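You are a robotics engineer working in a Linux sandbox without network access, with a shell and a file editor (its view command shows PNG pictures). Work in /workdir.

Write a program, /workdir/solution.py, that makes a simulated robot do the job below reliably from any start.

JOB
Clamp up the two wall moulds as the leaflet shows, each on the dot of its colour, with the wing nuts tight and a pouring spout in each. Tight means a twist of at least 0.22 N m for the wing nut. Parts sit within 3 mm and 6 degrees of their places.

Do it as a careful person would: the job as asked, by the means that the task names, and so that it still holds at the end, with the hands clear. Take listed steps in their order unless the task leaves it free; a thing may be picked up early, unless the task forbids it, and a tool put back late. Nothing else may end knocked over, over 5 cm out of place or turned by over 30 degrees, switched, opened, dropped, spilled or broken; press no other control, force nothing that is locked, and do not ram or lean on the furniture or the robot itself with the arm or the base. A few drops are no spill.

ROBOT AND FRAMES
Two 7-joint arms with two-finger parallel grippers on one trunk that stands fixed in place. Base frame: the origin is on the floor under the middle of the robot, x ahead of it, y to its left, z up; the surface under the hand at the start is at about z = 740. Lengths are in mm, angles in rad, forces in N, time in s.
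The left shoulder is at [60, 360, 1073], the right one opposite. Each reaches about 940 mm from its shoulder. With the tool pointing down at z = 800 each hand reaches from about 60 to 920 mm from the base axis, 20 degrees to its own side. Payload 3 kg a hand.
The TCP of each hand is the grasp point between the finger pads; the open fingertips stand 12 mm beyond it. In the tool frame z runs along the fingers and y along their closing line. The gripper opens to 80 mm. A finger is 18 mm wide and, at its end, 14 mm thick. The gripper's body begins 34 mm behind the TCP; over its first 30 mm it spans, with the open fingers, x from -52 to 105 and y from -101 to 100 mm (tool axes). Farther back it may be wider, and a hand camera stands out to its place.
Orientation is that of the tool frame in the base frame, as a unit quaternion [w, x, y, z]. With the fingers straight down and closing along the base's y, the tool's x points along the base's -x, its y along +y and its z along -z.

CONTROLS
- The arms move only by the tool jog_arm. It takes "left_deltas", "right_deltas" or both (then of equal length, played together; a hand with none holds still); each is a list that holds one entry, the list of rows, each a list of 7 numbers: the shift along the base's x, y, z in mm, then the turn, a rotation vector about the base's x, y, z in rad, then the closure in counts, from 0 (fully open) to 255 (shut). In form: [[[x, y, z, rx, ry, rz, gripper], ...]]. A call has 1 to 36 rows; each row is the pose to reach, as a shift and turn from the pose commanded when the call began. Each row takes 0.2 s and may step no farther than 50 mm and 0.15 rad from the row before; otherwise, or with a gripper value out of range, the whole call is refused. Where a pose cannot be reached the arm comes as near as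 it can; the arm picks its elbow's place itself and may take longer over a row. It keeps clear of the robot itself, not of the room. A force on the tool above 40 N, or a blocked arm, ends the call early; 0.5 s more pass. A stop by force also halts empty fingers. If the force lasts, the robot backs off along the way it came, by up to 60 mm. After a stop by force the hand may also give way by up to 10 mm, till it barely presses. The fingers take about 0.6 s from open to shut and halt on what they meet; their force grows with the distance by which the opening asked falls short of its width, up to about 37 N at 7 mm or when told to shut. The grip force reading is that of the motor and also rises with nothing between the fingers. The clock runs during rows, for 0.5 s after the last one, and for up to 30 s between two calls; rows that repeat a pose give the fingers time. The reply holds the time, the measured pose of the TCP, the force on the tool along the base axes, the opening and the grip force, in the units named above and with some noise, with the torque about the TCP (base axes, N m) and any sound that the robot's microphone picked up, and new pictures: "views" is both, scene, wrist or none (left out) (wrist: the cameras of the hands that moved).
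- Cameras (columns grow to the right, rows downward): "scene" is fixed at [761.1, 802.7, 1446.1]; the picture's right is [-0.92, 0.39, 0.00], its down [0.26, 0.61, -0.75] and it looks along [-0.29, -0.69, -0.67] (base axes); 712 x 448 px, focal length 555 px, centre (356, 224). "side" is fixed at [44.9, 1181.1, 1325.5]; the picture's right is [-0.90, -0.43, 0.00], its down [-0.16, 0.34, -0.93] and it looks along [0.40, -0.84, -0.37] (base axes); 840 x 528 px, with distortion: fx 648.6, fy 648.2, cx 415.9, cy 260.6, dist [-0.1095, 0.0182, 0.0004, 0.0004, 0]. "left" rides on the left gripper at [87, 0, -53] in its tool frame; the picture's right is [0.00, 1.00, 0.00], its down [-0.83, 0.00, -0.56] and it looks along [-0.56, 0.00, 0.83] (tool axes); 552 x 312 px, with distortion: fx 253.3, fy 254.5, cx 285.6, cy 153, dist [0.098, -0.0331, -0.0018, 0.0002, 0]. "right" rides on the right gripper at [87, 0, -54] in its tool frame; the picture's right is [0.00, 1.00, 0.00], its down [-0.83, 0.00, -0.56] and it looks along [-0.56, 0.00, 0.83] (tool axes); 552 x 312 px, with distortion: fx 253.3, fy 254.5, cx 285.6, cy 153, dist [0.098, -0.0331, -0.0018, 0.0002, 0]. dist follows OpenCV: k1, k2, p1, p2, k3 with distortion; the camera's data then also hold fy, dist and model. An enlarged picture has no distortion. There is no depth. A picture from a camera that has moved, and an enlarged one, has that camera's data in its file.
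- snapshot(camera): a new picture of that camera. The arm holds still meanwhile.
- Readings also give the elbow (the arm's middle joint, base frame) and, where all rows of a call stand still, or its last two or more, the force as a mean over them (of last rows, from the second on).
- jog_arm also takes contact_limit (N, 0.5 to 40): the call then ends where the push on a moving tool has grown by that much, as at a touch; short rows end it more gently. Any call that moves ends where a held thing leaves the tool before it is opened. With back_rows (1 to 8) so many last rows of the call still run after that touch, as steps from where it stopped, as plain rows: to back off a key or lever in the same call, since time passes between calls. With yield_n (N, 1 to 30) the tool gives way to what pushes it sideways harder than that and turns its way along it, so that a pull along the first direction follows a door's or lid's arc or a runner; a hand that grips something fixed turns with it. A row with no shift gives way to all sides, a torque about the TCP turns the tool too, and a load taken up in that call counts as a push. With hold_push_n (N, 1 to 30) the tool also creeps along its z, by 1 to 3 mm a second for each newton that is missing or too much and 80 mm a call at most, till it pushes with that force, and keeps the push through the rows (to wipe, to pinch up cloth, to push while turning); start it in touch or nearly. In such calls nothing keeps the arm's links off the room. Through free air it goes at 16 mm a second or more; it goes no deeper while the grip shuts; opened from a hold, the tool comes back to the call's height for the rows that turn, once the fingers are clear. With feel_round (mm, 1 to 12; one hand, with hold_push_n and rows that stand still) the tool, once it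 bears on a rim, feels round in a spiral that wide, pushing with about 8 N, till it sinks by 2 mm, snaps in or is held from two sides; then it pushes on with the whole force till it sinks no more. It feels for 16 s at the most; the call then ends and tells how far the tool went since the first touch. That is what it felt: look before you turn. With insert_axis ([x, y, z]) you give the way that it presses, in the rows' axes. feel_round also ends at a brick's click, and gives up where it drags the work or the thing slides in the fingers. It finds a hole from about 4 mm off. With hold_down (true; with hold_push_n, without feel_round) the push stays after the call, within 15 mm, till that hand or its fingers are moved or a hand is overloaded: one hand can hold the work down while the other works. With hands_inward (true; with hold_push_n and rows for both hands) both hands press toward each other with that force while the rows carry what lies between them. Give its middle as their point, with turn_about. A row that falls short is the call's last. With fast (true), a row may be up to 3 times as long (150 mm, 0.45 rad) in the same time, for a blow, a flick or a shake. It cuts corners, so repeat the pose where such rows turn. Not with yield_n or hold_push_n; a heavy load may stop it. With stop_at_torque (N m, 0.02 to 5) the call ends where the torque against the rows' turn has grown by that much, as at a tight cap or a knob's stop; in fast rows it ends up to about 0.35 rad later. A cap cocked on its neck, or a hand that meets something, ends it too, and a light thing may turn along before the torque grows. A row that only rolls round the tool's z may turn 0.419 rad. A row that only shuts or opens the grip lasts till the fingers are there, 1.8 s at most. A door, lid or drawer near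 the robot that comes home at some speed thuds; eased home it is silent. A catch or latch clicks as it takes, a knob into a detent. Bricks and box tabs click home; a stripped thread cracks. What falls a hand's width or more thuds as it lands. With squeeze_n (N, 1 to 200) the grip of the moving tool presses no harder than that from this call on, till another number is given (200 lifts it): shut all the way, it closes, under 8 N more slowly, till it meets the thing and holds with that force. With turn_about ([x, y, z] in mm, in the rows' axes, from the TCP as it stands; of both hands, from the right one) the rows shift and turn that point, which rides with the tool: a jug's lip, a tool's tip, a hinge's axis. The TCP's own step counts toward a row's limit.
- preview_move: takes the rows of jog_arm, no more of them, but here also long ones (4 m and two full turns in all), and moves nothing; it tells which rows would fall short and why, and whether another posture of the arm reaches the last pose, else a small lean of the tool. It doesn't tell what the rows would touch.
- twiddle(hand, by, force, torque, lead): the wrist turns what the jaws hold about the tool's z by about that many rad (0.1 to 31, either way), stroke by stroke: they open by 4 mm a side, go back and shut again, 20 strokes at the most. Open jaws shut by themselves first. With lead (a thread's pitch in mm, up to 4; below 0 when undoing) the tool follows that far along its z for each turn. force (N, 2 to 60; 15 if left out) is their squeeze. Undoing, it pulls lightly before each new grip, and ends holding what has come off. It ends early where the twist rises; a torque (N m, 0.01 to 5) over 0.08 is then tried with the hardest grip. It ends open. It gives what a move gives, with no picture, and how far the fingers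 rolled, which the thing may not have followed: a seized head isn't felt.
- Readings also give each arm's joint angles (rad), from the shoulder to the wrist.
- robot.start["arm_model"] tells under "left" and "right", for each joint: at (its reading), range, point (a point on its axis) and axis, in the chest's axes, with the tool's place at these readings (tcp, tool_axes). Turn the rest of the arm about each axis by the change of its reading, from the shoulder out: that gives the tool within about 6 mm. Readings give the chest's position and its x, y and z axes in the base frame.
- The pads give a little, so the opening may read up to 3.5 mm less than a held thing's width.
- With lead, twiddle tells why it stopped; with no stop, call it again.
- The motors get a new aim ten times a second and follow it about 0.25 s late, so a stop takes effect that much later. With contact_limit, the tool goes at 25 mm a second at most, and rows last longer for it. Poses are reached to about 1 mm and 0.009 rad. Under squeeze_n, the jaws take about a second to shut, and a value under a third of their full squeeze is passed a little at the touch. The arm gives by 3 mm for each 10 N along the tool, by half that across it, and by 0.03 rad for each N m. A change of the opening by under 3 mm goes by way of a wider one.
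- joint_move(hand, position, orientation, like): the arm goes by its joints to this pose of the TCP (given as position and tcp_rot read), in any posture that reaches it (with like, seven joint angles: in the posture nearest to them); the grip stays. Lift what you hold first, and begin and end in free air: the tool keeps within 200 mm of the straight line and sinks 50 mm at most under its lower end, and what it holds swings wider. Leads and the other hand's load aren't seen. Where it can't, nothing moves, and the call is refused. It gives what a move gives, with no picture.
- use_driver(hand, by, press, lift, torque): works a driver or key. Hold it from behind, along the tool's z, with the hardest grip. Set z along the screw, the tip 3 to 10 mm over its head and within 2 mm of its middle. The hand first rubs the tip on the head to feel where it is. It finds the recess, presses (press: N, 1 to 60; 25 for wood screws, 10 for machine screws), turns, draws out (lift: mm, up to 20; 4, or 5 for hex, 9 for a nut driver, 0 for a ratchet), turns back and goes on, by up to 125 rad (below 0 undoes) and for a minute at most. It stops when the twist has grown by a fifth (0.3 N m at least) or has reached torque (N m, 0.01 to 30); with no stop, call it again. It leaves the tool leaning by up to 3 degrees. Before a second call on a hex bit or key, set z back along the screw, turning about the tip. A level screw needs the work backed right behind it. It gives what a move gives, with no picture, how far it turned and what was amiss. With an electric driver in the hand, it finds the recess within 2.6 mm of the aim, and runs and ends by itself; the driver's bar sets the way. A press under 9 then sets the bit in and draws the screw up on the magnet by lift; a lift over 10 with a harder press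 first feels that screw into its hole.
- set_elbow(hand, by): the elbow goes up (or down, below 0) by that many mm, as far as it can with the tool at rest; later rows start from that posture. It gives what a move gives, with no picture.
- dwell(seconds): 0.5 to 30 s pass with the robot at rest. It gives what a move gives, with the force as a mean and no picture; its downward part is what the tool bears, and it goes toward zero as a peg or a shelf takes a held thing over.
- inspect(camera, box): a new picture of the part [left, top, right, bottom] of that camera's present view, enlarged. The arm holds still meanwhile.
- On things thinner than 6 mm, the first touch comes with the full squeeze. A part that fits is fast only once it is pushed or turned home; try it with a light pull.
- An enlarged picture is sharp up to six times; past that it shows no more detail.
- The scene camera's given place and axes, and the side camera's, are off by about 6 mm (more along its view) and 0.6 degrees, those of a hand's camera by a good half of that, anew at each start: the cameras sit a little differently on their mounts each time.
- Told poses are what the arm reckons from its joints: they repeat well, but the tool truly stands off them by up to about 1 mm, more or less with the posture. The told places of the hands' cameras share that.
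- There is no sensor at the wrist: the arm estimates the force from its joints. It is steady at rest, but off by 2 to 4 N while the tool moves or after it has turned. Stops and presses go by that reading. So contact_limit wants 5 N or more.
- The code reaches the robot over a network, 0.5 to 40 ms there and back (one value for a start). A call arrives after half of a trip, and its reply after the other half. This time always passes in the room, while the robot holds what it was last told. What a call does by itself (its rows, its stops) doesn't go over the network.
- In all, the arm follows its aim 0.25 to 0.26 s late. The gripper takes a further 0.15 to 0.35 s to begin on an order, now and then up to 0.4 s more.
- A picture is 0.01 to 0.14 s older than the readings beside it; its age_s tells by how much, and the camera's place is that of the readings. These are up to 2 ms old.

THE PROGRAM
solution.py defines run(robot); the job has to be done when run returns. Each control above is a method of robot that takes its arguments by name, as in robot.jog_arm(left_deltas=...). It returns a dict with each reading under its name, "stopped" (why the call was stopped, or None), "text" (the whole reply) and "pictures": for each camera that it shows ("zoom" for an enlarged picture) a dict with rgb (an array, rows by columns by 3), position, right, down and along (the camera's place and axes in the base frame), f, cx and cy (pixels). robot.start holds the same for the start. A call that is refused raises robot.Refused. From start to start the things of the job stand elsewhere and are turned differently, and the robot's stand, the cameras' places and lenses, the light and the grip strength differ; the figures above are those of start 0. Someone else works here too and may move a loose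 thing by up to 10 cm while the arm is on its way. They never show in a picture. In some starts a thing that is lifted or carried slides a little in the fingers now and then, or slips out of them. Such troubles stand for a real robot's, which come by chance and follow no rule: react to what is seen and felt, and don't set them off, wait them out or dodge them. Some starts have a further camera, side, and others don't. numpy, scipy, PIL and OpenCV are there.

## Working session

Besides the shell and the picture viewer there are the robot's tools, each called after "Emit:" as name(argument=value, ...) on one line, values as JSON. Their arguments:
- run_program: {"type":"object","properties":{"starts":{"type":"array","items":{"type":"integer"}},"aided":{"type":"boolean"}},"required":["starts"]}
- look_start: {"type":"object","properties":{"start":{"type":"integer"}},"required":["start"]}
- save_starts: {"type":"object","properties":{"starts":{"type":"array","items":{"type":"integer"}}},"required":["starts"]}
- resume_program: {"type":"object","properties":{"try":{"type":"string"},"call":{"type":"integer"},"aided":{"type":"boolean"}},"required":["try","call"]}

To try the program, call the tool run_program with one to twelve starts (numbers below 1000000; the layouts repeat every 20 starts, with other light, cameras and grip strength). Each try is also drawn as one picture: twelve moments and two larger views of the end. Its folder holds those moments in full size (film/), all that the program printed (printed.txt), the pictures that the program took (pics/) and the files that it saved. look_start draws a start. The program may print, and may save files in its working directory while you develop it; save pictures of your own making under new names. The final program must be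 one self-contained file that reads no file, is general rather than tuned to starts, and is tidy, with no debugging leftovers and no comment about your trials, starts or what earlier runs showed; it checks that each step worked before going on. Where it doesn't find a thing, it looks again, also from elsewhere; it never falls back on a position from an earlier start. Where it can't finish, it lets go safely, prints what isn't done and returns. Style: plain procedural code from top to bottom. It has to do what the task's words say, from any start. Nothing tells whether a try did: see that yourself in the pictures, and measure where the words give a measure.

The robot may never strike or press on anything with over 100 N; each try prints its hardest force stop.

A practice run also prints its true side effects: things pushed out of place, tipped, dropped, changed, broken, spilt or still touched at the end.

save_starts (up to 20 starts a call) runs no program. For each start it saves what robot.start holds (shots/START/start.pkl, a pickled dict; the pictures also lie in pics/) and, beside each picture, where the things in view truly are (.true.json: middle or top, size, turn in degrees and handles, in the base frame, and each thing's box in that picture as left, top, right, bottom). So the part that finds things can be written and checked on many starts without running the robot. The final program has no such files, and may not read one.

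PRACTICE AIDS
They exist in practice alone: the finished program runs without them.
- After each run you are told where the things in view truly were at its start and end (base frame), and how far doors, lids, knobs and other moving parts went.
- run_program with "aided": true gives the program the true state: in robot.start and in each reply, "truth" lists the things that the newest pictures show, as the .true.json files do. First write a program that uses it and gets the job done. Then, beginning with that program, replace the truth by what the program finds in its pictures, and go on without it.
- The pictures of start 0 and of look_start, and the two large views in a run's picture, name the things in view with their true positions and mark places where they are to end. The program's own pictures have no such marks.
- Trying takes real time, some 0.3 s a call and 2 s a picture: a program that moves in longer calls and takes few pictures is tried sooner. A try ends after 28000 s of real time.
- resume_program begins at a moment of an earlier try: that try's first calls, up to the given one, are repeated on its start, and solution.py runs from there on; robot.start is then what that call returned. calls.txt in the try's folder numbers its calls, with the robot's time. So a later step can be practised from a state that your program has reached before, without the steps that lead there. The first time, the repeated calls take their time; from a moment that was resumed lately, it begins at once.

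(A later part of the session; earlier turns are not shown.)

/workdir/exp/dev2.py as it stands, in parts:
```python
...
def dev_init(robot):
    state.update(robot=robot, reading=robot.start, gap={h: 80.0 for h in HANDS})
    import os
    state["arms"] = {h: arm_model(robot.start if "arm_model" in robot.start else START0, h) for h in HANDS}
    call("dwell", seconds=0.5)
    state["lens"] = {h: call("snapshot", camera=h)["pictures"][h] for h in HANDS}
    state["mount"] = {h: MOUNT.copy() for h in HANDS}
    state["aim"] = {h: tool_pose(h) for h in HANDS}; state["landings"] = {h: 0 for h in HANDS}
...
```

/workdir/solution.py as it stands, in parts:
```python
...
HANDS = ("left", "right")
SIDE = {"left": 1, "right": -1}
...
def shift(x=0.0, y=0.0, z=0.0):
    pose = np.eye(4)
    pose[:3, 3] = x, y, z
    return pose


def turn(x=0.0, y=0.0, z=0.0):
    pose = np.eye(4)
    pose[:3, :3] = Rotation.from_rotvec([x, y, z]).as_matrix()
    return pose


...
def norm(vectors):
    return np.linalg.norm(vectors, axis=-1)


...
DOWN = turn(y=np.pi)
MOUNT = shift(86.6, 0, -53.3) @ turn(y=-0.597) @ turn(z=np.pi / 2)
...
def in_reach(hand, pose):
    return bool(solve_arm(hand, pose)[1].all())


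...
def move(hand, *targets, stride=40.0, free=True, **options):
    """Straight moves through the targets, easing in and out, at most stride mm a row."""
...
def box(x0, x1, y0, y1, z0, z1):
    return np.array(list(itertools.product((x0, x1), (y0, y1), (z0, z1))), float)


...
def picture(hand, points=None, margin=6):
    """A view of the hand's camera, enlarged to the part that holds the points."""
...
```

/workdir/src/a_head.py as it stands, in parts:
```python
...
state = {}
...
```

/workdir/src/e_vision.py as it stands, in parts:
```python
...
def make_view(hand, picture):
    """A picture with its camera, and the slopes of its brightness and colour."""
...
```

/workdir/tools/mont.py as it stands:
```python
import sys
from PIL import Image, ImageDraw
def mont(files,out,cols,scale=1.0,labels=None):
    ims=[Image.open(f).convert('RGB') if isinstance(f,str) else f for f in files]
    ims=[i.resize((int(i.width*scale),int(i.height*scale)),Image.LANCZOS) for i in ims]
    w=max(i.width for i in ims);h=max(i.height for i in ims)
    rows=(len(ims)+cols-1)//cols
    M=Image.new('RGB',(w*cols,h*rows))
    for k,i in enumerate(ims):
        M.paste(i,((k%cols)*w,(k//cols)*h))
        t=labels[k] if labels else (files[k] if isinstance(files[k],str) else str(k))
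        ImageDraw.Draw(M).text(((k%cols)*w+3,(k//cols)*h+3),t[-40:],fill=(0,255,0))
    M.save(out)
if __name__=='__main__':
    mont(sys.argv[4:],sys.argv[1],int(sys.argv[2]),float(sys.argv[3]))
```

View /workdir/view/a.png

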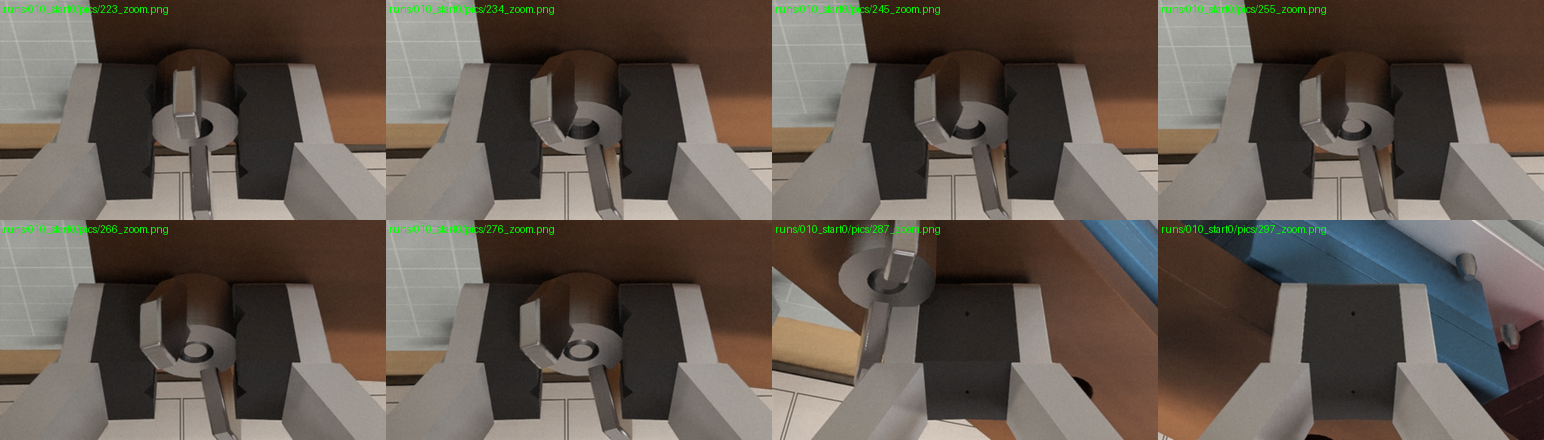

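```bash
cd /workdir
cat > exp/e6.py <<'E'

def eye_pose(hand, point, distance):
    for lean in np.arange(0, 0.9, 0.1):
        pose = shift(*point) @ turn(y=0.5 - lean) @ DOWN @ shift(*-(MOUNT[:3, 3] + distance / np.cos(lean) * np.array([-np.sin(.5), 0, np.cos(.5)])))
        if in_reach(hand, shift(x=30) @ pose): return pose
def run(robot):
    dev_init(robot); t0 = time.time(); log = []
    park = {h: shift(400, 450 * SIDE[h], 1050) @ DOWN for h in HANDS}
    truth = robot.start["truth"]
    move("left", park["left"])
    stations = [("right", x, -290) for x in (470, 650, 830)] + [("right", x, 15) for x in (830, 650, 470)] + [("left", x, 320) for x in (470, 650, 830)]
    S = np.array([s[1:] for s in stations])
    for k, (hand, x, y) in enumerate(stations):
        if k == 6: move("right", park["right"])
        r = move(hand, eye_pose(hand, (x, y, 750), 400))
        v = picture(hand, box(x - 130, x + 130, y - 230, y + 230, 750, 750)); keep = ("hand", "rgb", "tool", "f", "centre", "opening")
        log.append({"tag": "wide", **{a: v[a] for a in keep}})
        for t in truth:
            c = np.array(t["centre"])
            if "size" in t and norm(S - c[:2]).argmin() == k and not any(w in t["name"] for w in ("board", "leaflet", "plug")):
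                h = max(t["size"]) * .6 + 10
                v = picture(hand, c + box(-h, h, -h, h, 0, 0)); log.append({"tag": t["name"], "c": c, **{a: v[a] for a in keep}})
    pickle.dump({"log": log, "truth": truth}, open("log.pkl", "wb"))
    print(round(time.time() - t0), time.strftime("%X"))
E
cat src/*.py exp/dev2.py exp/const0.py exp/e6.py > solution.py
```

```text
(no output)
```

Emit:
run_program(starts=[0,1,2,3,4,5,6,7,8,9], aided=true)

```text
start 0: the program ran to its end; ended at 24 s after 34 calls; force stops 0; side effects: none; picture: runs/011_start0/film.png
truly, at the start (base frame, mm): clamp plate middle [695.0, 45.0, 787.0], turned -90.0 degrees; keyed mould half middle [632.0, 401.0, 758.0], turned -84.0 degrees; holed mould half middle [686.0, 282.0, 760.0], turned -111.0 degrees; pouring spout middle [455.0, 90.0, 763.0], turned -10.0 degrees; keyed mould half middle [770.0, -271.0, 762.0], turned -60.0 degrees; holed mould half middle [644.0, -303.0, 757.0], turned 95.0 degrees; pouring spout middle [468.0, 389.0, 763.0], turned -84.0 degrees; clamp bar middle [494.0, -89.0, 756.0], turned -4.0 degrees; wing nut middle [705.0, -167.0, 761.0], turned 145.0 degrees; wing nut middle [791.0, -112.0, 761.0], turned 125.0 degrees; wing nut middle [619.0, -191.0, 761.0], turned 82.0 degrees; moulding work board middle [655.0, 45.0, 758.0], turned -90.0 degrees
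truly, at the end (base frame, mm): clamp plate middle [695.0, 45.0, 787.0], turned -90.0 degrees; keyed mould half middle [632.0, 401.0, 758.0], turned -84.0 degrees; holed mould half middle [686.0, 282.0, 760.0], turned -111.0 degrees; pouring spout middle [455.0, 90.0, 763.0], turned -10.0 degrees; keyed mould half middle [770.0, -271.0, 762.0], turned -60.0 degrees; holed mould half middle [644.0, -303.0, 757.0], turned 95.0 degrees; pouring spout middle [468.0, 389.0, 763.0], turned -84.0 degrees; clamp bar middle [494.0, -89.0, 756.0], turned -4.0 degrees; wing nut middle [705.0, -167.0, 761.0], turned 145.0 degrees; wing nut middle [791.0, -112.0, 761.0], turned 125.0 degrees; wing nut middle [619.0, -191.0, 761.0], turned 82.0 degrees; moulding leaflet middle [932.0, 27.0, 873.0], turned -88.0 degrees; moulding work board middle [655.0, 45.0, 758.0], turned -90.0 degrees
25 01:02:50

start 1: the program ran to its end; ended at 24 s after 34 calls; force stops 0; side effects: none; picture: runs/011_start1/film.png
truly, at the start (base frame, mm): clamp plate middle [744.0, 98.0, 787.0], turned -89.0 degrees; keyed mould half middle [574.0, 410.0, 758.0], turned -142.0 degrees; holed mould half middle [487.0, 154.0, 756.0], turned 87.0 degrees; pouring spout middle [649.0, 42.0, 774.0], turned 144.0 degrees; keyed mould half middle [744.0, -255.0, 762.0], turned -81.0 degrees; holed mould half middle [483.0, -131.0, 756.0], turned 92.0 degrees; pouring spout middle [449.0, 242.0, 763.0], turned 175.0 degrees; clamp bar middle [589.0, 50.0, 769.0], turned -91.0 degrees; wing nut middle [516.0, 17.0, 761.0], turned -164.0 degrees; wing nut middle [763.0, -153.0, 761.0], turned -74.0 degrees; wing nut middle [510.0, -265.0, 761.0], turned 120.0 degrees; moulding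 work board middle [654.0, 49.0, 758.0], turned -91.0 degrees; moulding leaflet middle [925.0, 83.0, 873.0], turned -90.0 degrees
truly, at the end (base frame, mm): clamp plate middle [744.0, 98.0, 787.0], turned -89.0 degrees; keyed mould half middle [574.0, 410.0, 758.0], turned -142.0 degrees; holed mould half middle [487.0, 154.0, 756.0], turned 87.0 degrees; pouring spout middle [649.0, 42.0, 774.0], turned 144.0 degrees; keyed mould half middle [744.0, -255.0, 762.0], turned -81.0 degrees; holed mould half middle [483.0, -131.0, 756.0], turned 92.0 degrees; pouring spout middle [449.0, 242.0, 763.0], turned 175.0 degrees; clamp bar middle [589.0, 50.0, 769.0], turned -91.0 degrees; wing nut middle [516.0, 17.0, 761.0], turned -164.0 degrees; wing nut middle [763.0, -153.0, 761.0], turned -74.0 degrees; wing nut middle [510.0, -265.0, 761.0], turned 120.0 degrees; moulding leaflet middle [925.0, 83.0, 873.0], turned -90.0 degrees; moulding work board middle [654.0, 49.0, 758.0], turned -91.0 degrees
28 01:02:36

start 2: the program ran to its end; ended at 24 s after 34 calls; force stops 0; side effects: none; picture: runs/011_start2/film.png
truly, at the start (base frame, mm): clamp plate middle [717.0, 71.0, 787.0], turned 77.0 degrees; keyed mould half middle [817.0, 360.0, 759.0], turned -91.0 degrees; holed mould half middle [473.0, 340.0, 755.0], turned 74.0 degrees; pouring spout middle [477.0, 208.0, 763.0], turned -116.0 degrees; keyed mould half middle [631.0, -269.0, 751.0], turned 5.0 degrees; holed mould half middle [461.0, -142.0, 755.0], turned -127.0 degrees; pouring spout middle [747.0, 409.0, 774.0], turned -179.0 degrees; clamp bar middle [590.0, 95.0, 769.0], turned -90.0 degrees; wing nut middle [525.0, 101.0, 761.0], turned -61.0 degrees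; wing nut middle [454.0, 131.0, 750.0], turned -67.0 degrees; wing nut middle [485.0, 20.0, 750.0], turned 166.0 degrees; moulding work board middle [655.0, 95.0, 758.0], turned -90.0 degrees
truly, at the end (base frame, mm): clamp plate middle [717.0, 71.0, 787.0], turned 77.0 degrees; keyed mould half middle [817.0, 360.0, 759.0], turned -91.0 degrees; holed mould half middle [473.0, 340.0, 755.0], turned 74.0 degrees; pouring spout middle [477.0, 208.0, 763.0], turned -116.0 degrees; keyed mould half middle [631.0, -269.0, 751.0], turned 5.0 degrees; holed mould half middle [461.0, -142.0, 755.0], turned -127.0 degrees; pouring spout middle [747.0, 409.0, 774.0], turned -179.0 degrees; clamp bar middle [590.0, 95.0, 769.0], turned -90.0 degrees; wing nut middle [525.0, 101.0, 761.0], turned -61.0 degrees; wing nut middle [454.0, 131.0, 750.0], turned -67.0 degrees; wing nut middle [485.0, 20.0, 750.0], turned 166.0 degrees; moulding leaflet middle [928.0, 84.0, 873.0], turned -92.0 degrees; moulding work board middle [655.0, 95.0, 758.0], turned -90.0 degrees
29 01:02:16

start 3: the program ran to its end; ended at 24 s after 34 calls; force stops 0; side effects: none; picture: runs/011_start3/film.png
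truly, at the start (base frame, mm): clamp plate middle [795.0, 95.0, 787.0], turned -90.0 degrees; keyed mould half middle [673.0, 458.0, 757.0], turned 12.0 degrees; holed mould half middle [827.0, 402.0, 760.0], turned 137.0 degrees; pouring spout middle [728.0, 338.0, 774.0], turned 18.0 degrees; keyed mould half middle [883.0, -176.0, 762.0], turned 153.0 degrees; holed mould half middle [597.0, 49.0, 758.0], turned -120.0 degrees; pouring spout middle [647.0, 250.0, 763.0], turned 173.0 degrees; clamp bar middle [690.0, 95.0, 769.0], turned -90.0 degrees; wing nut middle [709.0, -106.0, 761.0], turned 98.0 degrees; wing nut middle [735.0, -197.0, 761.0], turned 142.0 degrees; wing nut middle [752.0, -270.0, 750.0], turned 0.0 degrees; moulding work board middle [755.0, 95.0, 758.0], turned -90.0 degrees
truly, at the end (base frame, mm): clamp plate middle [795.0, 95.0, 787.0], turned -90.0 degrees; keyed mould half middle [673.0, 458.0, 757.0], turned 12.0 degrees; holed mould half middle [827.0, 402.0, 760.0], turned 137.0 degrees; pouring spout middle [728.0, 338.0, 774.0], turned 18.0 degrees; keyed mould half middle [883.0, -176.0, 762.0], turned 153.0 degrees; holed mould half middle [597.0, 49.0, 758.0], turned -120.0 degrees; pouring spout middle [647.0, 250.0, 763.0], turned 173.0 degrees; clamp bar middle [690.0, 95.0, 769.0], turned -90.0 degrees; wing nut middle [709.0, -106.0, 761.0], turned 98.0 degrees; wing nut middle [735.0, -197.0, 761.0], turned 142.0 degrees; wing nut middle [752.0, -270.0, 750.0], turned 0.0 degrees; moulding work board middle [755.0, 95.0, 758.0], turned -90.0 degrees; moulding leaflet middle [1024.0, 138.0, 873.0], turned -90.0 degrees
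30 01:02:37

start 4: the program ran to its end; ended at 26 s after 34 calls; force stops 0; side effects: none; picture: runs/011_start4/film.png
truly, at the start (base frame, mm): clamp plate middle [695.0, -55.0, 787.0], turned -90.0 degrees; keyed mould half middle [461.0, 78.0, 757.0], turned 65.0 degrees; holed mould half middle [670.0, 298.0, 757.0], turned 59.0 degrees; pouring spout middle [578.0, 304.0, 763.0], turned 134.0 degrees; keyed mould half middle [694.0, -274.0, 762.0], turned 15.0 degrees; holed mould half middle [588.0, -417.0, 755.0], turned 90.0 degrees; pouring spout middle [788.0, 97.0, 774.0], turned 36.0 degrees; clamp bar middle [590.0, -55.0, 769.0], turned -90.0 degrees; wing nut middle [694.0, -412.0, 750.0], turned 63.0 degrees; wing nut middle [488.0, -306.0, 748.0], turned 81.0 degrees; wing nut middle [521.0, -82.0, 761.0], turned 140.0 degrees; moulding work board middle [655.0, -55.0, 758.0], turned -90.0 degrees
truly, at the end (base frame, mm): clamp plate middle [695.0, -55.0, 787.0], turned -90.0 degrees; keyed mould half middle [461.0, 78.0, 757.0], turned 65.0 degrees; holed mould half middle [670.0, 298.0, 757.0], turned 59.0 degrees; pouring spout middle [578.0, 304.0, 763.0], turned 134.0 degrees; keyed mould half middle [694.0, -274.0, 762.0], turned 15.0 degrees; holed mould half middle [588.0, -417.0, 755.0], turned 90.0 degrees; pouring spout middle [788.0, 97.0, 774.0], turned 36.0 degrees; clamp bar middle [590.0, -55.0, 769.0], turned -90.0 degrees; wing nut middle [694.0, -412.0, 750.0], turned 63.0 degrees; wing nut middle [488.0, -306.0, 748.0], turned 81.0 degrees; wing nut middle [521.0, -82.0, 761.0], turned 140.0 degrees; yellow lead middle [669.0, 557.0, 742.0]; blue lead middle [669.0, 591.0, 742.0]; red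 lead middle [621.0, 574.0, 742.0]
28 01:02:32

start 5: the program ran to its end; ended at 24 s after 34 calls; force stops 0; side effects: none; picture: runs/011_start5/film.png
truly, at the start (base frame, mm): clamp plate middle [695.0, 45.0, 787.0], turned -90.0 degrees; keyed mould half middle [786.0, 350.0, 762.0], turned 144.0 degrees; holed mould half middle [642.0, 386.0, 758.0], turned 143.0 degrees; pouring spout middle [713.0, 263.0, 774.0], turned 110.0 degrees; keyed mould half middle [628.0, -323.0, 758.0], turned 78.0 degrees; holed mould half middle [723.0, -208.0, 760.0], turned 143.0 degrees; pouring spout middle [611.0, 35.0, 774.0], turned -28.0 degrees; clamp bar middle [429.0, 174.0, 746.0], turned 91.0 degrees; wing nut middle [543.0, 185.0, 761.0], turned -170.0 degrees; wing nut middle [486.0, -60.0, 750.0], turned 132.0 degrees; wing nut middle [775.0, -72.0, 761.0], turned 61.0 degrees; moulding work board middle [655.0, 45.0, 758.0], turned -90.0 degrees
truly, at the end (base frame, mm): clamp plate middle [695.0, 45.0, 787.0], turned -90.0 degrees; keyed mould half middle [786.0, 350.0, 762.0], turned 144.0 degrees; holed mould half middle [642.0, 386.0, 758.0], turned 143.0 degrees; pouring spout middle [713.0, 263.0, 774.0], turned 110.0 degrees; keyed mould half middle [628.0, -323.0, 758.0], turned 78.0 degrees; holed mould half middle [723.0, -208.0, 760.0], turned 143.0 degrees; pouring spout middle [611.0, 35.0, 774.0], turned -28.0 degrees; clamp bar middle [429.0, 174.0, 746.0], turned 91.0 degrees; wing nut middle [543.0, 185.0, 761.0], turned -170.0 degrees; wing nut middle [486.0, -60.0, 750.0], turned 132.0 degrees; wing nut middle [775.0, -72.0, 761.0], turned 61.0 degrees; moulding leaflet middle [924.0, 58.0, 873.0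], turned -88.0 degrees; moulding work board middle [655.0, 45.0, 758.0], turned -90.0 degrees
28 01:02:14

start 6: the program ran to its end; ended at 25 s after 34 calls; force stops 0; side effects: none; picture: runs/011_start6/film.png
truly, at the start (base frame, mm): clamp plate middle [745.0, -5.0, 787.0], turned -90.0 degrees; keyed mould half middle [508.0, 158.0, 751.0], turned 55.0 degrees; holed mould half middle [696.0, 344.0, 756.0], turned 8.0 degrees; pouring spout middle [611.0, 143.0, 774.0], turned -34.0 degrees; keyed mould half middle [722.0, -237.0, 762.0], turned -156.0 degrees; holed mould half middle [529.0, -97.0, 756.0], turned 125.0 degrees; pouring spout middle [807.0, 208.0, 774.0], turned -97.0 degrees; clamp bar middle [538.0, 34.0, 756.0], turned 4.0 degrees; wing nut middle [573.0, -360.0, 747.0], turned -3.0 degrees; wing nut middle [540.0, -265.0, 750.0], turned -89.0 degrees; wing nut middle [838.0, -250.0, 761.0], turned 142.0 degrees; moulding work board middle [705.0, -5.0, 758.0], turned -90.0 degrees; moulding leaflet middle [968.0, 44.0, 873.0], turned -90.0 degrees
truly, at the end (base frame, mm): clamp plate middle [745.0, -5.0, 787.0], turned -90.0 degrees; keyed mould half middle [508.0, 158.0, 751.0], turned 55.0 degrees; holed mould half middle [696.0, 344.0, 756.0], turned 8.0 degrees; pouring spout middle [611.0, 143.0, 774.0], turned -34.0 degrees; keyed mould half middle [722.0, -237.0, 762.0], turned -156.0 degrees; holed mould half middle [529.0, -97.0, 756.0], turned 125.0 degrees; pouring spout middle [807.0, 208.0, 774.0], turned -97.0 degrees; clamp bar middle [538.0, 34.0, 756.0], turned 4.0 degrees; wing nut middle [573.0, -360.0, 747.0], turned -3.0 degrees; wing nut middle [540.0, -265.0, 750.0], turned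 -89.0 degrees; wing nut middle [838.0, -250.0, 761.0], turned 142.0 degrees; moulding leaflet middle [968.0, 44.0, 873.0], turned -90.0 degrees
30 01:02:16

start 7: the program ran to its end; ended at 24 s after 34 calls; force stops 0; side effects: none; picture: runs/011_start7/film.png
truly, at the start (base frame, mm): clamp plate middle [803.0, 57.0, 787.0], turned 94.0 degrees; keyed mould half middle [880.0, 303.0, 762.0], turned -80.0 degrees; holed mould half middle [734.0, 324.0, 760.0], turned -119.0 degrees; pouring spout middle [654.0, 398.0, 752.0], turned 48.0 degrees; keyed mould half middle [623.0, -35.0, 762.0], turned 79.0 degrees; holed mould half middle [740.0, -195.0, 760.0], turned -90.0 degrees; pouring spout middle [565.0, 98.0, 763.0], turned 129.0 degrees; clamp bar middle [595.0, 187.0, 756.0], turned -171.0 degrees; wing nut middle [703.0, -25.0, 761.0], turned 154.0 degrees; wing nut middle [608.0, -199.0, 761.0], turned 110.0 degrees; wing nut middle [702.0, -335.0, 750.0], turned -51.0 degrees; moulding work board middle [755.0, 45.0, 758.0], turned -90.0 degrees
truly, at the end (base frame, mm): clamp plate middle [803.0, 57.0, 787.0], turned 94.0 degrees; keyed mould half middle [880.0, 303.0, 762.0], turned -80.0 degrees; holed mould half middle [734.0, 324.0, 760.0], turned -119.0 degrees; pouring spout middle [654.0, 398.0, 752.0], turned 48.0 degrees; keyed mould half middle [623.0, -35.0, 762.0], turned 79.0 degrees; holed mould half middle [740.0, -195.0, 760.0], turned -90.0 degrees; pouring spout middle [565.0, 98.0, 763.0], turned 129.0 degrees; clamp bar middle [595.0, 187.0, 756.0], turned -171.0 degrees; wing nut middle [703.0, -25.0, 761.0], turned 154.0 degrees; wing nut middle [608.0, -199.0, 761.0], turned 110.0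 degrees; wing nut middle [702.0, -335.0, 750.0], turned -51.0 degrees; moulding work board middle [755.0, 45.0, 758.0], turned -90.0 degrees
26 01:02:31

start 8: the program ran to its end; ended at 26 s after 34 calls; force stops 0; side effects: none; picture: runs/011_start8/film.png
truly, at the start (base frame, mm): clamp plate middle [695.0, -5.0, 787.0], turned -90.0 degrees; keyed mould half middle [700.0, 334.0, 760.0], turned -6.0 degrees; holed mould half middle [478.0, 213.0, 755.0], turned 90.0 degrees; pouring spout middle [786.0, 140.0, 774.0], turned 144.0 degrees; keyed mould half middle [652.0, -276.0, 762.0], turned -169.0 degrees; holed mould half middle [520.0, -389.0, 749.0], turned -121.0 degrees; pouring spout middle [653.0, 251.0, 774.0], turned -1.0 degrees; clamp bar middle [590.0, -5.0, 769.0], turned -90.0 degrees; wing nut middle [773.0, -64.0, 761.0], turned -127.0 degrees; wing nut middle [478.0, 7.0, 747.0], turned 91.0 degrees; wing nut middle [747.0, -349.0, 750.0], turned -48.0 degrees; moulding work board middle [655.0, -5.0, 758.0], turned -90.0 degrees
truly, at the end (base frame, mm): clamp plate middle [695.0, -5.0, 787.0], turned -90.0 degrees; keyed mould half middle [700.0, 334.0, 760.0], turned -6.0 degrees; holed mould half middle [478.0, 213.0, 755.0], turned 90.0 degrees; pouring spout middle [786.0, 140.0, 774.0], turned 144.0 degrees; keyed mould half middle [652.0, -276.0, 762.0], turned -169.0 degrees; holed mould half middle [520.0, -389.0, 749.0], turned -121.0 degrees; pouring spout middle [653.0, 251.0, 774.0], turned -1.0 degrees; clamp bar middle [590.0, -5.0, 769.0], turned -90.0 degrees; wing nut middle [773.0, -64.0, 761.0], turned -127.0 degrees; wing nut middle [478.0, 7.0, 747.0], turned 91.0 degrees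; wing nut middle [747.0, -349.0, 750.0], turned -48.0 degrees; moulding leaflet middle [926.0, 12.0, 873.0], turned -90.0 degrees
31 01:02:17

start 9: the program ran to its end; ended at 26 s after 34 calls; force stops 0; side effects: none; picture: runs/011_start9/film.png
truly, at the start (base frame, mm): clamp plate middle [745.0, 95.0, 787.0], turned -90.0 degrees; keyed mould half middle [708.0, 318.0, 762.0], turned -40.0 degrees; holed mould half middle [678.0, 439.0, 757.0], turned -165.0 degrees; pouring spout middle [537.0, 432.0, 763.0], turned -40.0 degrees; keyed mould half middle [849.0, -182.0, 762.0], turned 101.0 degrees; holed mould half middle [567.0, -267.0, 749.0], turned -14.0 degrees; pouring spout middle [825.0, 207.0, 774.0], turned -135.0 degrees; clamp bar middle [495.0, 131.0, 753.0], turned -131.0 degrees; wing nut middle [832.0, -40.0, 761.0], turned 6.0 degrees; wing nut middle [622.0, -75.0, 761.0], turned 62.0 degrees; wing nut middle [670.0, -269.0, 750.0], turned -71.0 degrees; moulding work board middle [705.0, 95.0, 758.0], turned -90.0 degrees
truly, at the end (base frame, mm): clamp plate middle [745.0, 95.0, 787.0], turned -90.0 degrees; keyed mould half middle [708.0, 318.0, 762.0], turned -40.0 degrees; holed mould half middle [678.0, 439.0, 757.0], turned -165.0 degrees; pouring spout middle [537.0, 432.0, 763.0], turned -40.0 degrees; keyed mould half middle [849.0, -182.0, 762.0], turned 101.0 degrees; holed mould half middle [567.0, -267.0, 749.0], turned -14.0 degrees; pouring spout middle [825.0, 207.0, 774.0], turned -135.0 degrees; clamp bar middle [495.0, 131.0, 753.0], turned -131.0 degrees; wing nut middle [832.0, -40.0, 761.0], turned 6.0 degrees; wing nut middle [622.0, -75.0, 761.0], turned 62.0 degrees; wing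 nut middle [670.0, -269.0, 750.0], turned -71.0 degrees; moulding work board middle [705.0, 95.0, 758.0], turned -90.0 degrees; moulding leaflet middle [975.0, 95.0, 873.0], turned -90.0 degrees
28 01:02:53
```

```bash
ls /workdir/runs
```

```text
002_start0
003_start0
004_start0
005_start0
006_start0
007_start0
008_start0
009_start0
010_start0
011_start0
011_start1
011_start2
011_start3
011_start4
011_start5
011_start6
011_start7
011_start8
011_start9
```

Emit:
run_program(starts=[10,11,12,13,14,15,16,17,18,19], aided=true)

```text
start 10: the program ran to its end; ended at 24 s after 34 calls; force stops 0; side effects: none; picture: runs/012_start10/film.png
truly, at the start (base frame, mm): clamp plate middle [465.0, 75.0, 782.0], turned 76.0 degrees; keyed mould half middle [744.0, 128.0, 762.0], turned 136.0 degrees; holed mould half middle [719.0, 237.0, 760.0], turned 28.0 degrees; pouring spout middle [607.0, 389.0, 763.0], turned 42.0 degrees; keyed mould half middle [757.0, -229.0, 762.0], turned -40.0 degrees; holed mould half middle [534.0, -216.0, 760.0], turned -139.0 degrees; pouring spout middle [665.0, 61.0, 774.0], turned 179.0 degrees; clamp bar middle [590.0, 45.0, 769.0], turned -90.0 degrees; wing nut middle [674.0, -18.0, 761.0], turned 22.0 degrees; wing nut middle [773.0, -8.0, 761.0], turned -63.0 degrees; wing nut middle [727.0, 15.0, 761.0], turned -72.0 degrees; moulding work board middle [655.0, 45.0, 758.0], turned -90.0 degrees
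truly, at the end (base frame, mm): clamp plate middle [465.0, 75.0, 782.0], turned 76.0 degrees; keyed mould half middle [744.0, 128.0, 762.0], turned 136.0 degrees; holed mould half middle [719.0, 237.0, 760.0], turned 28.0 degrees; pouring spout middle [607.0, 389.0, 763.0], turned 42.0 degrees; keyed mould half middle [757.0, -229.0, 762.0], turned -40.0 degrees; holed mould half middle [534.0, -216.0, 760.0], turned -139.0 degrees; pouring spout middle [665.0, 61.0, 774.0], turned 179.0 degrees; clamp bar middle [590.0, 45.0, 769.0], turned -90.0 degrees; wing nut middle [674.0, -18.0, 761.0], turned 22.0 degrees; wing nut middle [773.0, -8.0, 761.0], turned -63.0 degrees; wing nut middle [727.0, 15.0, 761.0], turned -72.0 degrees; moulding leaflet middle [928.0, 85.0, 873.0], turned -92.0 degrees; moulding work board middle [655.0, 45.0, 758.0], turned -90.0 degrees
37 01:04:45

start 11: the program ran to its end; ended at 25 s after 34 calls; force stops 0; side effects: none; picture: runs/012_start11/film.png
truly, at the start (base frame, mm): clamp plate middle [695.0, -5.0, 787.0], turned -90.0 degrees; keyed mould half middle [665.0, 226.0, 762.0], turned -79.0 degrees; holed mould half middle [630.0, 352.0, 756.0], turned 139.0 degrees; pouring spout middle [536.0, 352.0, 763.0], turned 12.0 degrees; keyed mould half middle [596.0, -250.0, 762.0], turned 24.0 degrees; holed mould half middle [469.0, -292.0, 755.0], turned 127.0 degrees; pouring spout middle [476.0, 307.0, 763.0], turned 117.0 degrees; clamp bar middle [590.0, -5.0, 769.0], turned -90.0 degrees; wing nut middle [674.0, -244.0, 761.0], turned -103.0 degrees; wing nut middle [529.0, -35.0, 761.0], turned -122.0 degrees; wing nut middle [596.0, -376.0, 750.0], turned 100.0 degrees; moulding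 work board middle [655.0, -5.0, 758.0], turned -90.0 degrees; moulding leaflet middle [936.0, -4.0, 873.0], turned -91.0 degrees
truly, at the end (base frame, mm): clamp plate middle [695.0, -5.0, 787.0], turned -90.0 degrees; keyed mould half middle [665.0, 226.0, 762.0], turned -79.0 degrees; holed mould half middle [630.0, 352.0, 756.0], turned 139.0 degrees; pouring spout middle [536.0, 352.0, 763.0], turned 12.0 degrees; keyed mould half middle [596.0, -250.0, 762.0], turned 24.0 degrees; holed mould half middle [469.0, -292.0, 755.0], turned 127.0 degrees; pouring spout middle [476.0, 307.0, 763.0], turned 117.0 degrees; clamp bar middle [590.0, -5.0, 769.0], turned -90.0 degrees; wing nut middle [674.0, -244.0, 761.0], turned -103.0 degrees; wing nut middle [529.0, -35.0, 761.0], turned -122.0 degrees; wing nut middle [596.0, -376.0, 750.0], turned 100.0 degrees
36 01:04:15

start 12: the program ran to its end; ended at 24 s after 34 calls; force stops 0; side effects: none; picture: runs/012_start12/film.png
truly, at the start (base frame, mm): clamp plate middle [796.0, 26.0, 787.0], turned -84.0 degrees; keyed mould half middle [790.0, 335.0, 762.0], turned -90.0 degrees; holed mould half middle [688.0, 312.0, 760.0], turned -170.0 degrees; pouring spout middle [853.0, 370.0, 774.0], turned -54.0 degrees; keyed mould half middle [793.0, -250.0, 760.0], turned -89.0 degrees; holed mould half middle [694.0, -209.0, 760.0], turned -42.0 degrees; pouring spout middle [742.0, 422.0, 774.0], turned -74.0 degrees; clamp bar middle [640.0, 95.0, 769.0], turned -90.0 degrees; wing nut middle [525.0, 59.0, 750.0], turned -93.0 degrees; wing nut middle [509.0, -137.0, 750.0], turned -37.0 degrees; wing nut middle [560.0, -247.0, 750.0], turned 143.0 degrees; moulding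 work board middle [705.0, 95.0, 758.0], turned -90.0 degrees
truly, at the end (base frame, mm): clamp plate middle [796.0, 26.0, 787.0], turned -84.0 degrees; keyed mould half middle [790.0, 335.0, 762.0], turned -90.0 degrees; holed mould half middle [688.0, 312.0, 760.0], turned -170.0 degrees; pouring spout middle [853.0, 370.0, 774.0], turned -54.0 degrees; keyed mould half middle [793.0, -250.0, 760.0], turned -89.0 degrees; holed mould half middle [694.0, -209.0, 760.0], turned -42.0 degrees; pouring spout middle [742.0, 422.0, 774.0], turned -74.0 degrees; clamp bar middle [640.0, 95.0, 769.0], turned -90.0 degrees; wing nut middle [525.0, 59.0, 750.0], turned -93.0 degrees; wing nut middle [509.0, -137.0, 750.0], turned -37.0 degrees; wing nut middle [560.0, -247.0, 750.0], turned 143.0 degrees; moulding work board middle [705.0, 95.0, 758.0], turned -90.0 degrees; moulding leaflet middle [977.0, 103.0, 873.0], turned -88.0 degrees
40 01:05:09

start 13: the program ran to its end; ended at 27 s after 34 calls; force stops 0; side effects: none; picture: runs/012_start13/film.png
truly, at the start (base frame, mm): clamp plate middle [795.0, 45.0, 787.0], turned -90.0 degrees; keyed mould half middle [762.0, 334.0, 762.0], turned -157.0 degrees; holed mould half middle [555.0, 342.0, 749.0], turned -18.0 degrees; pouring spout middle [598.0, 266.0, 763.0], turned 149.0 degrees; keyed mould half middle [871.0, -230.0, 762.0], turned 96.0 degrees; holed mould half middle [702.0, -307.0, 755.0], turned 1.0 degrees; pouring spout middle [583.0, -68.0, 763.0], turned -45.0 degrees; clamp bar middle [569.0, 120.0, 755.0], turned -24.0 degrees; wing nut middle [677.0, -242.0, 761.0], turned 170.0 degrees; wing nut middle [904.0, -146.0, 761.0], turned 103.0 degrees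; wing nut middle [577.0, -291.0, 750.0], turned -144.0 degrees; moulding work board middle [755.0, 45.0, 758.0], turned -90.0 degrees; moulding leaflet middle [1027.0, 53.0, 873.0], turned -89.0 degrees
truly, at the end (base frame, mm): clamp plate middle [795.0, 45.0, 787.0], turned -90.0 degrees; keyed mould half middle [762.0, 334.0, 762.0], turned -157.0 degrees; holed mould half middle [555.0, 342.0, 749.0], turned -18.0 degrees; pouring spout middle [598.0, 266.0, 763.0], turned 149.0 degrees; keyed mould half middle [871.0, -230.0, 762.0], turned 96.0 degrees; holed mould half middle [702.0, -307.0, 755.0], turned 1.0 degrees; pouring spout middle [583.0, -68.0, 763.0], turned -45.0 degrees; clamp bar middle [569.0, 120.0, 755.0], turned -24.0 degrees; wing nut middle [677.0, -242.0, 761.0], turned 170.0 degrees; wing nut middle [904.0, -146.0, 761.0], turned 103.0 degrees; wing nut middle [577.0, -291.0, 750.0], turned -144.0 degrees; moulding work board middle [755.0, 45.0, 758.0], turned -90.0 degrees
38 01:04:42

start 14: the program ran to its end; ended at 25 s after 34 calls; force stops 0; side effects: none; picture: runs/012_start14/film.png
truly, at the start (base frame, mm): clamp plate middle [695.0, 95.0, 787.0], turned -90.0 degrees; keyed mould half middle [749.0, 305.0, 762.0], turned 8.0 degrees; holed mould half middle [629.0, 380.0, 760.0], turned 62.0 degrees; pouring spout middle [732.0, 438.0, 763.0], turned -49.0 degrees; keyed mould half middle [641.0, -122.0, 762.0], turned -64.0 degrees; holed mould half middle [468.0, 22.0, 755.0], turned -66.0 degrees; pouring spout middle [573.0, -4.0, 774.0], turned 77.0 degrees; clamp bar middle [448.0, 259.0, 746.0], turned 95.0 degrees; wing nut middle [781.0, -163.0, 761.0], turned -69.0 degrees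; wing nut middle [617.0, -221.0, 761.0], turned 91.0 degrees; wing nut middle [523.0, -219.0, 761.0], turned -66.0 degrees; moulding work board middle [655.0, 95.0, 758.0], turned -90.0 degrees
truly, at the end (base frame, mm): clamp plate middle [695.0, 95.0, 787.0], turned -90.0 degrees; keyed mould half middle [749.0, 305.0, 762.0], turned 8.0 degrees; holed mould half middle [629.0, 380.0, 760.0], turned 62.0 degrees; pouring spout middle [732.0, 438.0, 763.0], turned -49.0 degrees; keyed mould half middle [641.0, -122.0, 762.0], turned -64.0 degrees; holed mould half middle [468.0, 22.0, 755.0], turned -66.0 degrees; pouring spout middle [573.0, -4.0, 774.0], turned 77.0 degrees; clamp bar middle [448.0, 259.0, 746.0], turned 95.0 degrees; wing nut middle [781.0, -163.0, 761.0], turned -69.0 degrees; wing nut middle [617.0, -221.0, 761.0], turned 91.0 degrees; wing nut middle [523.0, -219.0, 761.0], turned -66.0 degrees; moulding leaflet middle [924.0, 78.0, 873.0], turned -92.0 degrees; moulding work board middle [655.0, 95.0, 758.0], turned -90.0 degrees
38 01:04:46

start 15: the program ran to its end; ended at 25 s after 34 calls; force stops 0; side effects: none; picture: runs/012_start15/film.png
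truly, at the start (base frame, mm): clamp plate middle [712.0, 133.0, 787.0], turned -73.0 degrees; keyed mould half middle [532.0, 402.0, 757.0], turned -6.0 degrees; holed mould half middle [466.0, 168.0, 755.0], turned -154.0 degrees; pouring spout middle [770.0, 355.0, 774.0], turned -102.0 degrees; keyed mould half middle [738.0, -270.0, 762.0], turned -73.0 degrees; holed mould half middle [507.0, 52.0, 760.0], turned 105.0 degrees; pouring spout middle [462.0, -40.0, 763.0], turned 14.0 degrees; clamp bar middle [590.0, 45.0, 769.0], turned -90.0 degrees; wing nut middle [466.0, -200.0, 750.0], turned -20.0 degrees; wing nut middle [706.0, -154.0, 761.0], turned -60.0 degrees; wing nut middle [491.0, -323.0, 750.0], turned -122.0 degrees; moulding work board middle [655.0, 45.0, 758.0], turned -90.0 degrees; moulding leaflet middle [923.0, 11.0, 873.0], turned -89.0 degrees
truly, at the end (base frame, mm): clamp plate middle [712.0, 133.0, 787.0], turned -73.0 degrees; keyed mould half middle [532.0, 402.0, 757.0], turned -6.0 degrees; holed mould half middle [466.0, 168.0, 755.0], turned -154.0 degrees; pouring spout middle [770.0, 355.0, 774.0], turned -102.0 degrees; keyed mould half middle [738.0, -270.0, 762.0], turned -73.0 degrees; holed mould half middle [507.0, 52.0, 760.0], turned 105.0 degrees; pouring spout middle [462.0, -40.0, 763.0], turned 14.0 degrees; clamp bar middle [590.0, 45.0, 769.0], turned -90.0 degrees; wing nut middle [466.0, -200.0, 750.0], turned -20.0 degrees; wing nut middle [706.0, -154.0, 761.0], turned -60.0 degrees; wing nut middle [491.0, -323.0, 750.0], turned -122.0 degrees; moulding work board middle [655.0, 45.0, 758.0], turned -90.0 degrees; moulding leaflet middle [923.0, 11.0, 873.0], turned -89.0 degrees
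38 01:04:16

start 16: the program ran to its end; ended at 24 s after 34 calls; force stops 0; side effects: none; picture: runs/012_start16/film.png
truly, at the start (base frame, mm): clamp plate middle [730.0, 23.0, 787.0], turned 77.0 degrees; keyed mould half middle [786.0, 325.0, 762.0], turned -120.0 degrees; holed mould half middle [641.0, 324.0, 760.0], turned 40.0 degrees; pouring spout middle [476.0, 115.0, 763.0], turned 96.0 degrees; keyed mould half middle [660.0, -307.0, 759.0], turned -112.0 degrees; holed mould half middle [464.0, -202.0, 755.0], turned -144.0 degrees; pouring spout middle [461.0, 226.0, 763.0], turned 12.0 degrees; clamp bar middle [590.0, 45.0, 769.0], turned -90.0 degrees; wing nut middle [518.0, -104.0, 761.0], turned 0.0 degrees; wing nut middle [480.0, -44.0, 750.0], turned 35.0 degrees; wing nut middle [792.0, -228.0, 761.0], turned 27.0 degrees; moulding work board middle [655.0, 45.0, 758.0], turned -90.0 degrees
truly, at the end (base frame, mm): clamp plate middle [730.0, 23.0, 787.0], turned 77.0 degrees; keyed mould half middle [786.0, 325.0, 762.0], turned -120.0 degrees; holed mould half middle [641.0, 324.0, 760.0], turned 40.0 degrees; pouring spout middle [476.0, 115.0, 763.0], turned 96.0 degrees; keyed mould half middle [660.0, -307.0, 759.0], turned -112.0 degrees; holed mould half middle [464.0, -202.0, 755.0], turned -144.0 degrees; pouring spout middle [461.0, 226.0, 763.0], turned 12.0 degrees; clamp bar middle [590.0, 45.0, 769.0], turned -90.0 degrees; wing nut middle [518.0, -104.0, 761.0], turned 0.0 degrees; wing nut middle [480.0, -44.0, 750.0], turned 35.0 degrees; wing nut middle [792.0, -228.0, 761.0], turned 27.0 degrees; moulding leaflet middle [935.0, 27.0, 873.0], turned -88.0 degrees; moulding work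 board middle [655.0, 45.0, 758.0], turned -90.0 degrees
37 01:04:45

start 17: the program ran to its end; ended at 25 s after 34 calls; force stops 0; side effects: none; picture: runs/012_start17/film.png
truly, at the start (base frame, mm): clamp plate middle [748.0, -2.0, 787.0], turned -90.0 degrees; keyed mould half middle [816.0, 298.0, 762.0], turned -165.0 degrees; holed mould half middle [695.0, 238.0, 760.0], turned -90.0 degrees; pouring spout middle [677.0, 326.0, 774.0], turned -15.0 degrees; keyed mould half middle [823.0, -248.0, 762.0], turned -90.0 degrees; holed mould half middle [550.0, -15.0, 759.0], turned -140.0 degrees; pouring spout middle [553.0, 224.0, 763.0], turned -144.0 degrees; clamp bar middle [643.0, -2.0, 769.0], turned -90.0 degrees; wing nut middle [497.0, -252.0, 750.0], turned -103.0 degrees; wing nut middle [712.0, -288.0, 761.0], turned -146.0 degrees; wing nut middle [566.0, -285.0, 761.0], turned -111.0 degrees; moulding work board middle [708.0, -2.0, 758.0], turned -90.0 degrees
truly, at the end (base frame, mm): clamp plate middle [748.0, -2.0, 787.0], turned -90.0 degrees; keyed mould half middle [816.0, 298.0, 762.0], turned -165.0 degrees; holed mould half middle [695.0, 238.0, 760.0], turned -90.0 degrees; pouring spout middle [677.0, 326.0, 774.0], turned -15.0 degrees; keyed mould half middle [823.0, -248.0, 762.0], turned -90.0 degrees; holed mould half middle [550.0, -15.0, 759.0], turned -140.0 degrees; pouring spout middle [553.0, 224.0, 763.0], turned -144.0 degrees; clamp bar middle [643.0, -2.0, 769.0], turned -90.0 degrees; wing nut middle [497.0, -252.0, 750.0], turned -103.0 degrees; wing nut middle [712.0, -288.0, 761.0], turned -146.0 degrees; wing nut middle [566.0, -285.0, 761.0], turned -111.0 degrees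; yellow lead middle [719.0, 607.0, 742.0]
37 01:04:19

start 18: the program ran to its end; ended at 24 s after 34 calls; force stops 0; side effects: none; picture: runs/012_start18/film.png
truly, at the start (base frame, mm): clamp plate middle [745.0, 95.0, 787.0], turned -90.0 degrees; keyed mould half middle [832.0, 382.0, 762.0], turned 123.0 degrees; holed mould half middle [504.0, 416.0, 749.0], turned -59.0 degrees; pouring spout middle [667.0, 309.0, 774.0], turned 1.0 degrees; keyed mould half middle [552.0, -195.0, 762.0], turned -135.0 degrees; holed mould half middle [742.0, -259.0, 756.0], turned -134.0 degrees; pouring spout middle [671.0, 351.0, 774.0], turned -93.0 degrees; clamp bar middle [640.0, 95.0, 769.0], turned -90.0 degrees; wing nut middle [529.0, 180.0, 750.0], turned -123.0 degrees; wing nut middle [562.0, -111.0, 761.0], turned -5.0 degrees; wing nut middle [511.0, 37.0, 750.0], turned 59.0 degrees; moulding work board middle [705.0, 95.0, 758.0], turned -90.0 degrees; yellow plug middle [440.0, 708.0, 746.0], turned -91.0 degrees; red lead middle [671.0, 724.0, 742.0]; yellow lead middle [719.0, 707.0, 742.0]; blue plug middle [440.0, 742.0, 746.0], turned -91.0 degrees
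truly, at the end (base frame, mm): clamp plate middle [745.0, 95.0, 787.0], turned -90.0 degrees; keyed mould half middle [832.0, 382.0, 762.0], turned 123.0 degrees; holed mould half middle [504.0, 416.0, 749.0], turned -59.0 degrees; pouring spout middle [667.0, 309.0, 774.0], turned 1.0 degrees; keyed mould half middle [552.0, -195.0, 762.0], turned -135.0 degrees; holed mould half middle [742.0, -259.0, 756.0], turned -134.0 degrees; pouring spout middle [671.0, 351.0, 774.0], turned -93.0 degrees; clamp bar middle [640.0, 95.0, 769.0], turned -90.0 degrees; wing nut middle [529.0, 180.0, 750.0], turned -123.0 degrees; wing nut middle [562.0, -111.0, 761.0], turned -5.0 degrees; wing nut middle [511.0, 37.0, 750.0], turned 59.0 degrees; moulding work board middle [705.0, 95.0, 758.0], turned -90.0 degrees; moulding leaflet middle [971.0, 74.0, 873.0], turned -90.0 degrees
43 01:05:16

start 19: the program ran to its end; ended at 24 s after 34 calls; force stops 0; side effects: none; picture: runs/012_start19/film.png
truly, at the start (base frame, mm): clamp plate middle [750.0, 23.0, 787.0], turned 101.0 degrees; keyed mould half middle [646.0, 403.0, 759.0], turned -39.0 degrees; holed mould half middle [502.0, 265.0, 749.0], turned -18.0 degrees; pouring spout middle [506.0, 108.0, 763.0], turned -116.0 degrees; keyed mould half middle [568.0, -234.0, 762.0], turned -28.0 degrees; holed mould half middle [550.0, -92.0, 759.0], turned 13.0 degrees; pouring spout middle [787.0, 348.0, 774.0], turned -161.0 degrees; clamp bar middle [514.0, 28.0, 754.0], turned -4.0 degrees; wing nut middle [564.0, 184.0, 761.0], turned -109.0 degrees; wing nut middle [760.0, -272.0, 761.0], turned 106.0 degrees; wing nut middle [658.0, -190.0, 761.0], turned -89.0 degrees; moulding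 work board middle [705.0, 45.0, 758.0], turned -90.0 degrees
truly, at the end (base frame, mm): clamp plate middle [750.0, 23.0, 787.0], turned 101.0 degrees; keyed mould half middle [646.0, 403.0, 759.0], turned -39.0 degrees; holed mould half middle [502.0, 265.0, 749.0], turned -18.0 degrees; pouring spout middle [506.0, 108.0, 763.0], turned -116.0 degrees; keyed mould half middle [568.0, -234.0, 762.0], turned -28.0 degrees; holed mould half middle [550.0, -92.0, 759.0], turned 13.0 degrees; pouring spout middle [787.0, 348.0, 774.0], turned -161.0 degrees; clamp bar middle [514.0, 28.0, 754.0], turned -4.0 degrees; wing nut middle [564.0, 184.0, 761.0], turned -109.0 degrees; wing nut middle [760.0, -272.0, 761.0], turned 106.0 degrees; wing nut middle [658.0, -190.0, 761.0], turned -89.0 degrees; moulding work board middle [705.0, 45.0, 758.0], turned -90.0 degrees; moulding leaflet middle [970.0, 49.0, 873.0], turned -90.0 degrees
37 01:04:17
```

```bash
cd /workdir && cat >> tools/off.py <<'E'
def revive(l):
    state['reading']={l['hand']+'_opening':l['opening']}; c=l['tool']@MOUNT
    v=make_view(l['hand'],{'rgb':l['rgb'],'position':c[:3,3],'right':c[:3,0],'down':c[:3,1],'along':c[:3,2],'f':l['f'],'cx':l['centre'][0]+.5,'cy':l['centre'][1]+.5})
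    v['tag']=l.get('tag'); v['c']=l.get('c'); return v
def survey_log(s):
    d=pickle.load(open(f'/workdir/runs/{"011" if s<10 else "012"}_start{s}/log.pkl','rb'))
    return [revive(l) for l in d['log']],d['truth']
E
python - <<'E'
exec(open('/workdir/tools/off.py').read())
V,T=survey_log(7)
W=[v for v in V if v['tag']=='wide']
mont([Image.fromarray(W[k]['rgb']) for k in (8,3,2,7,4,1,6,5,0)],'/workdir/view/a.png',3)
E
```

```text
(no output)
```

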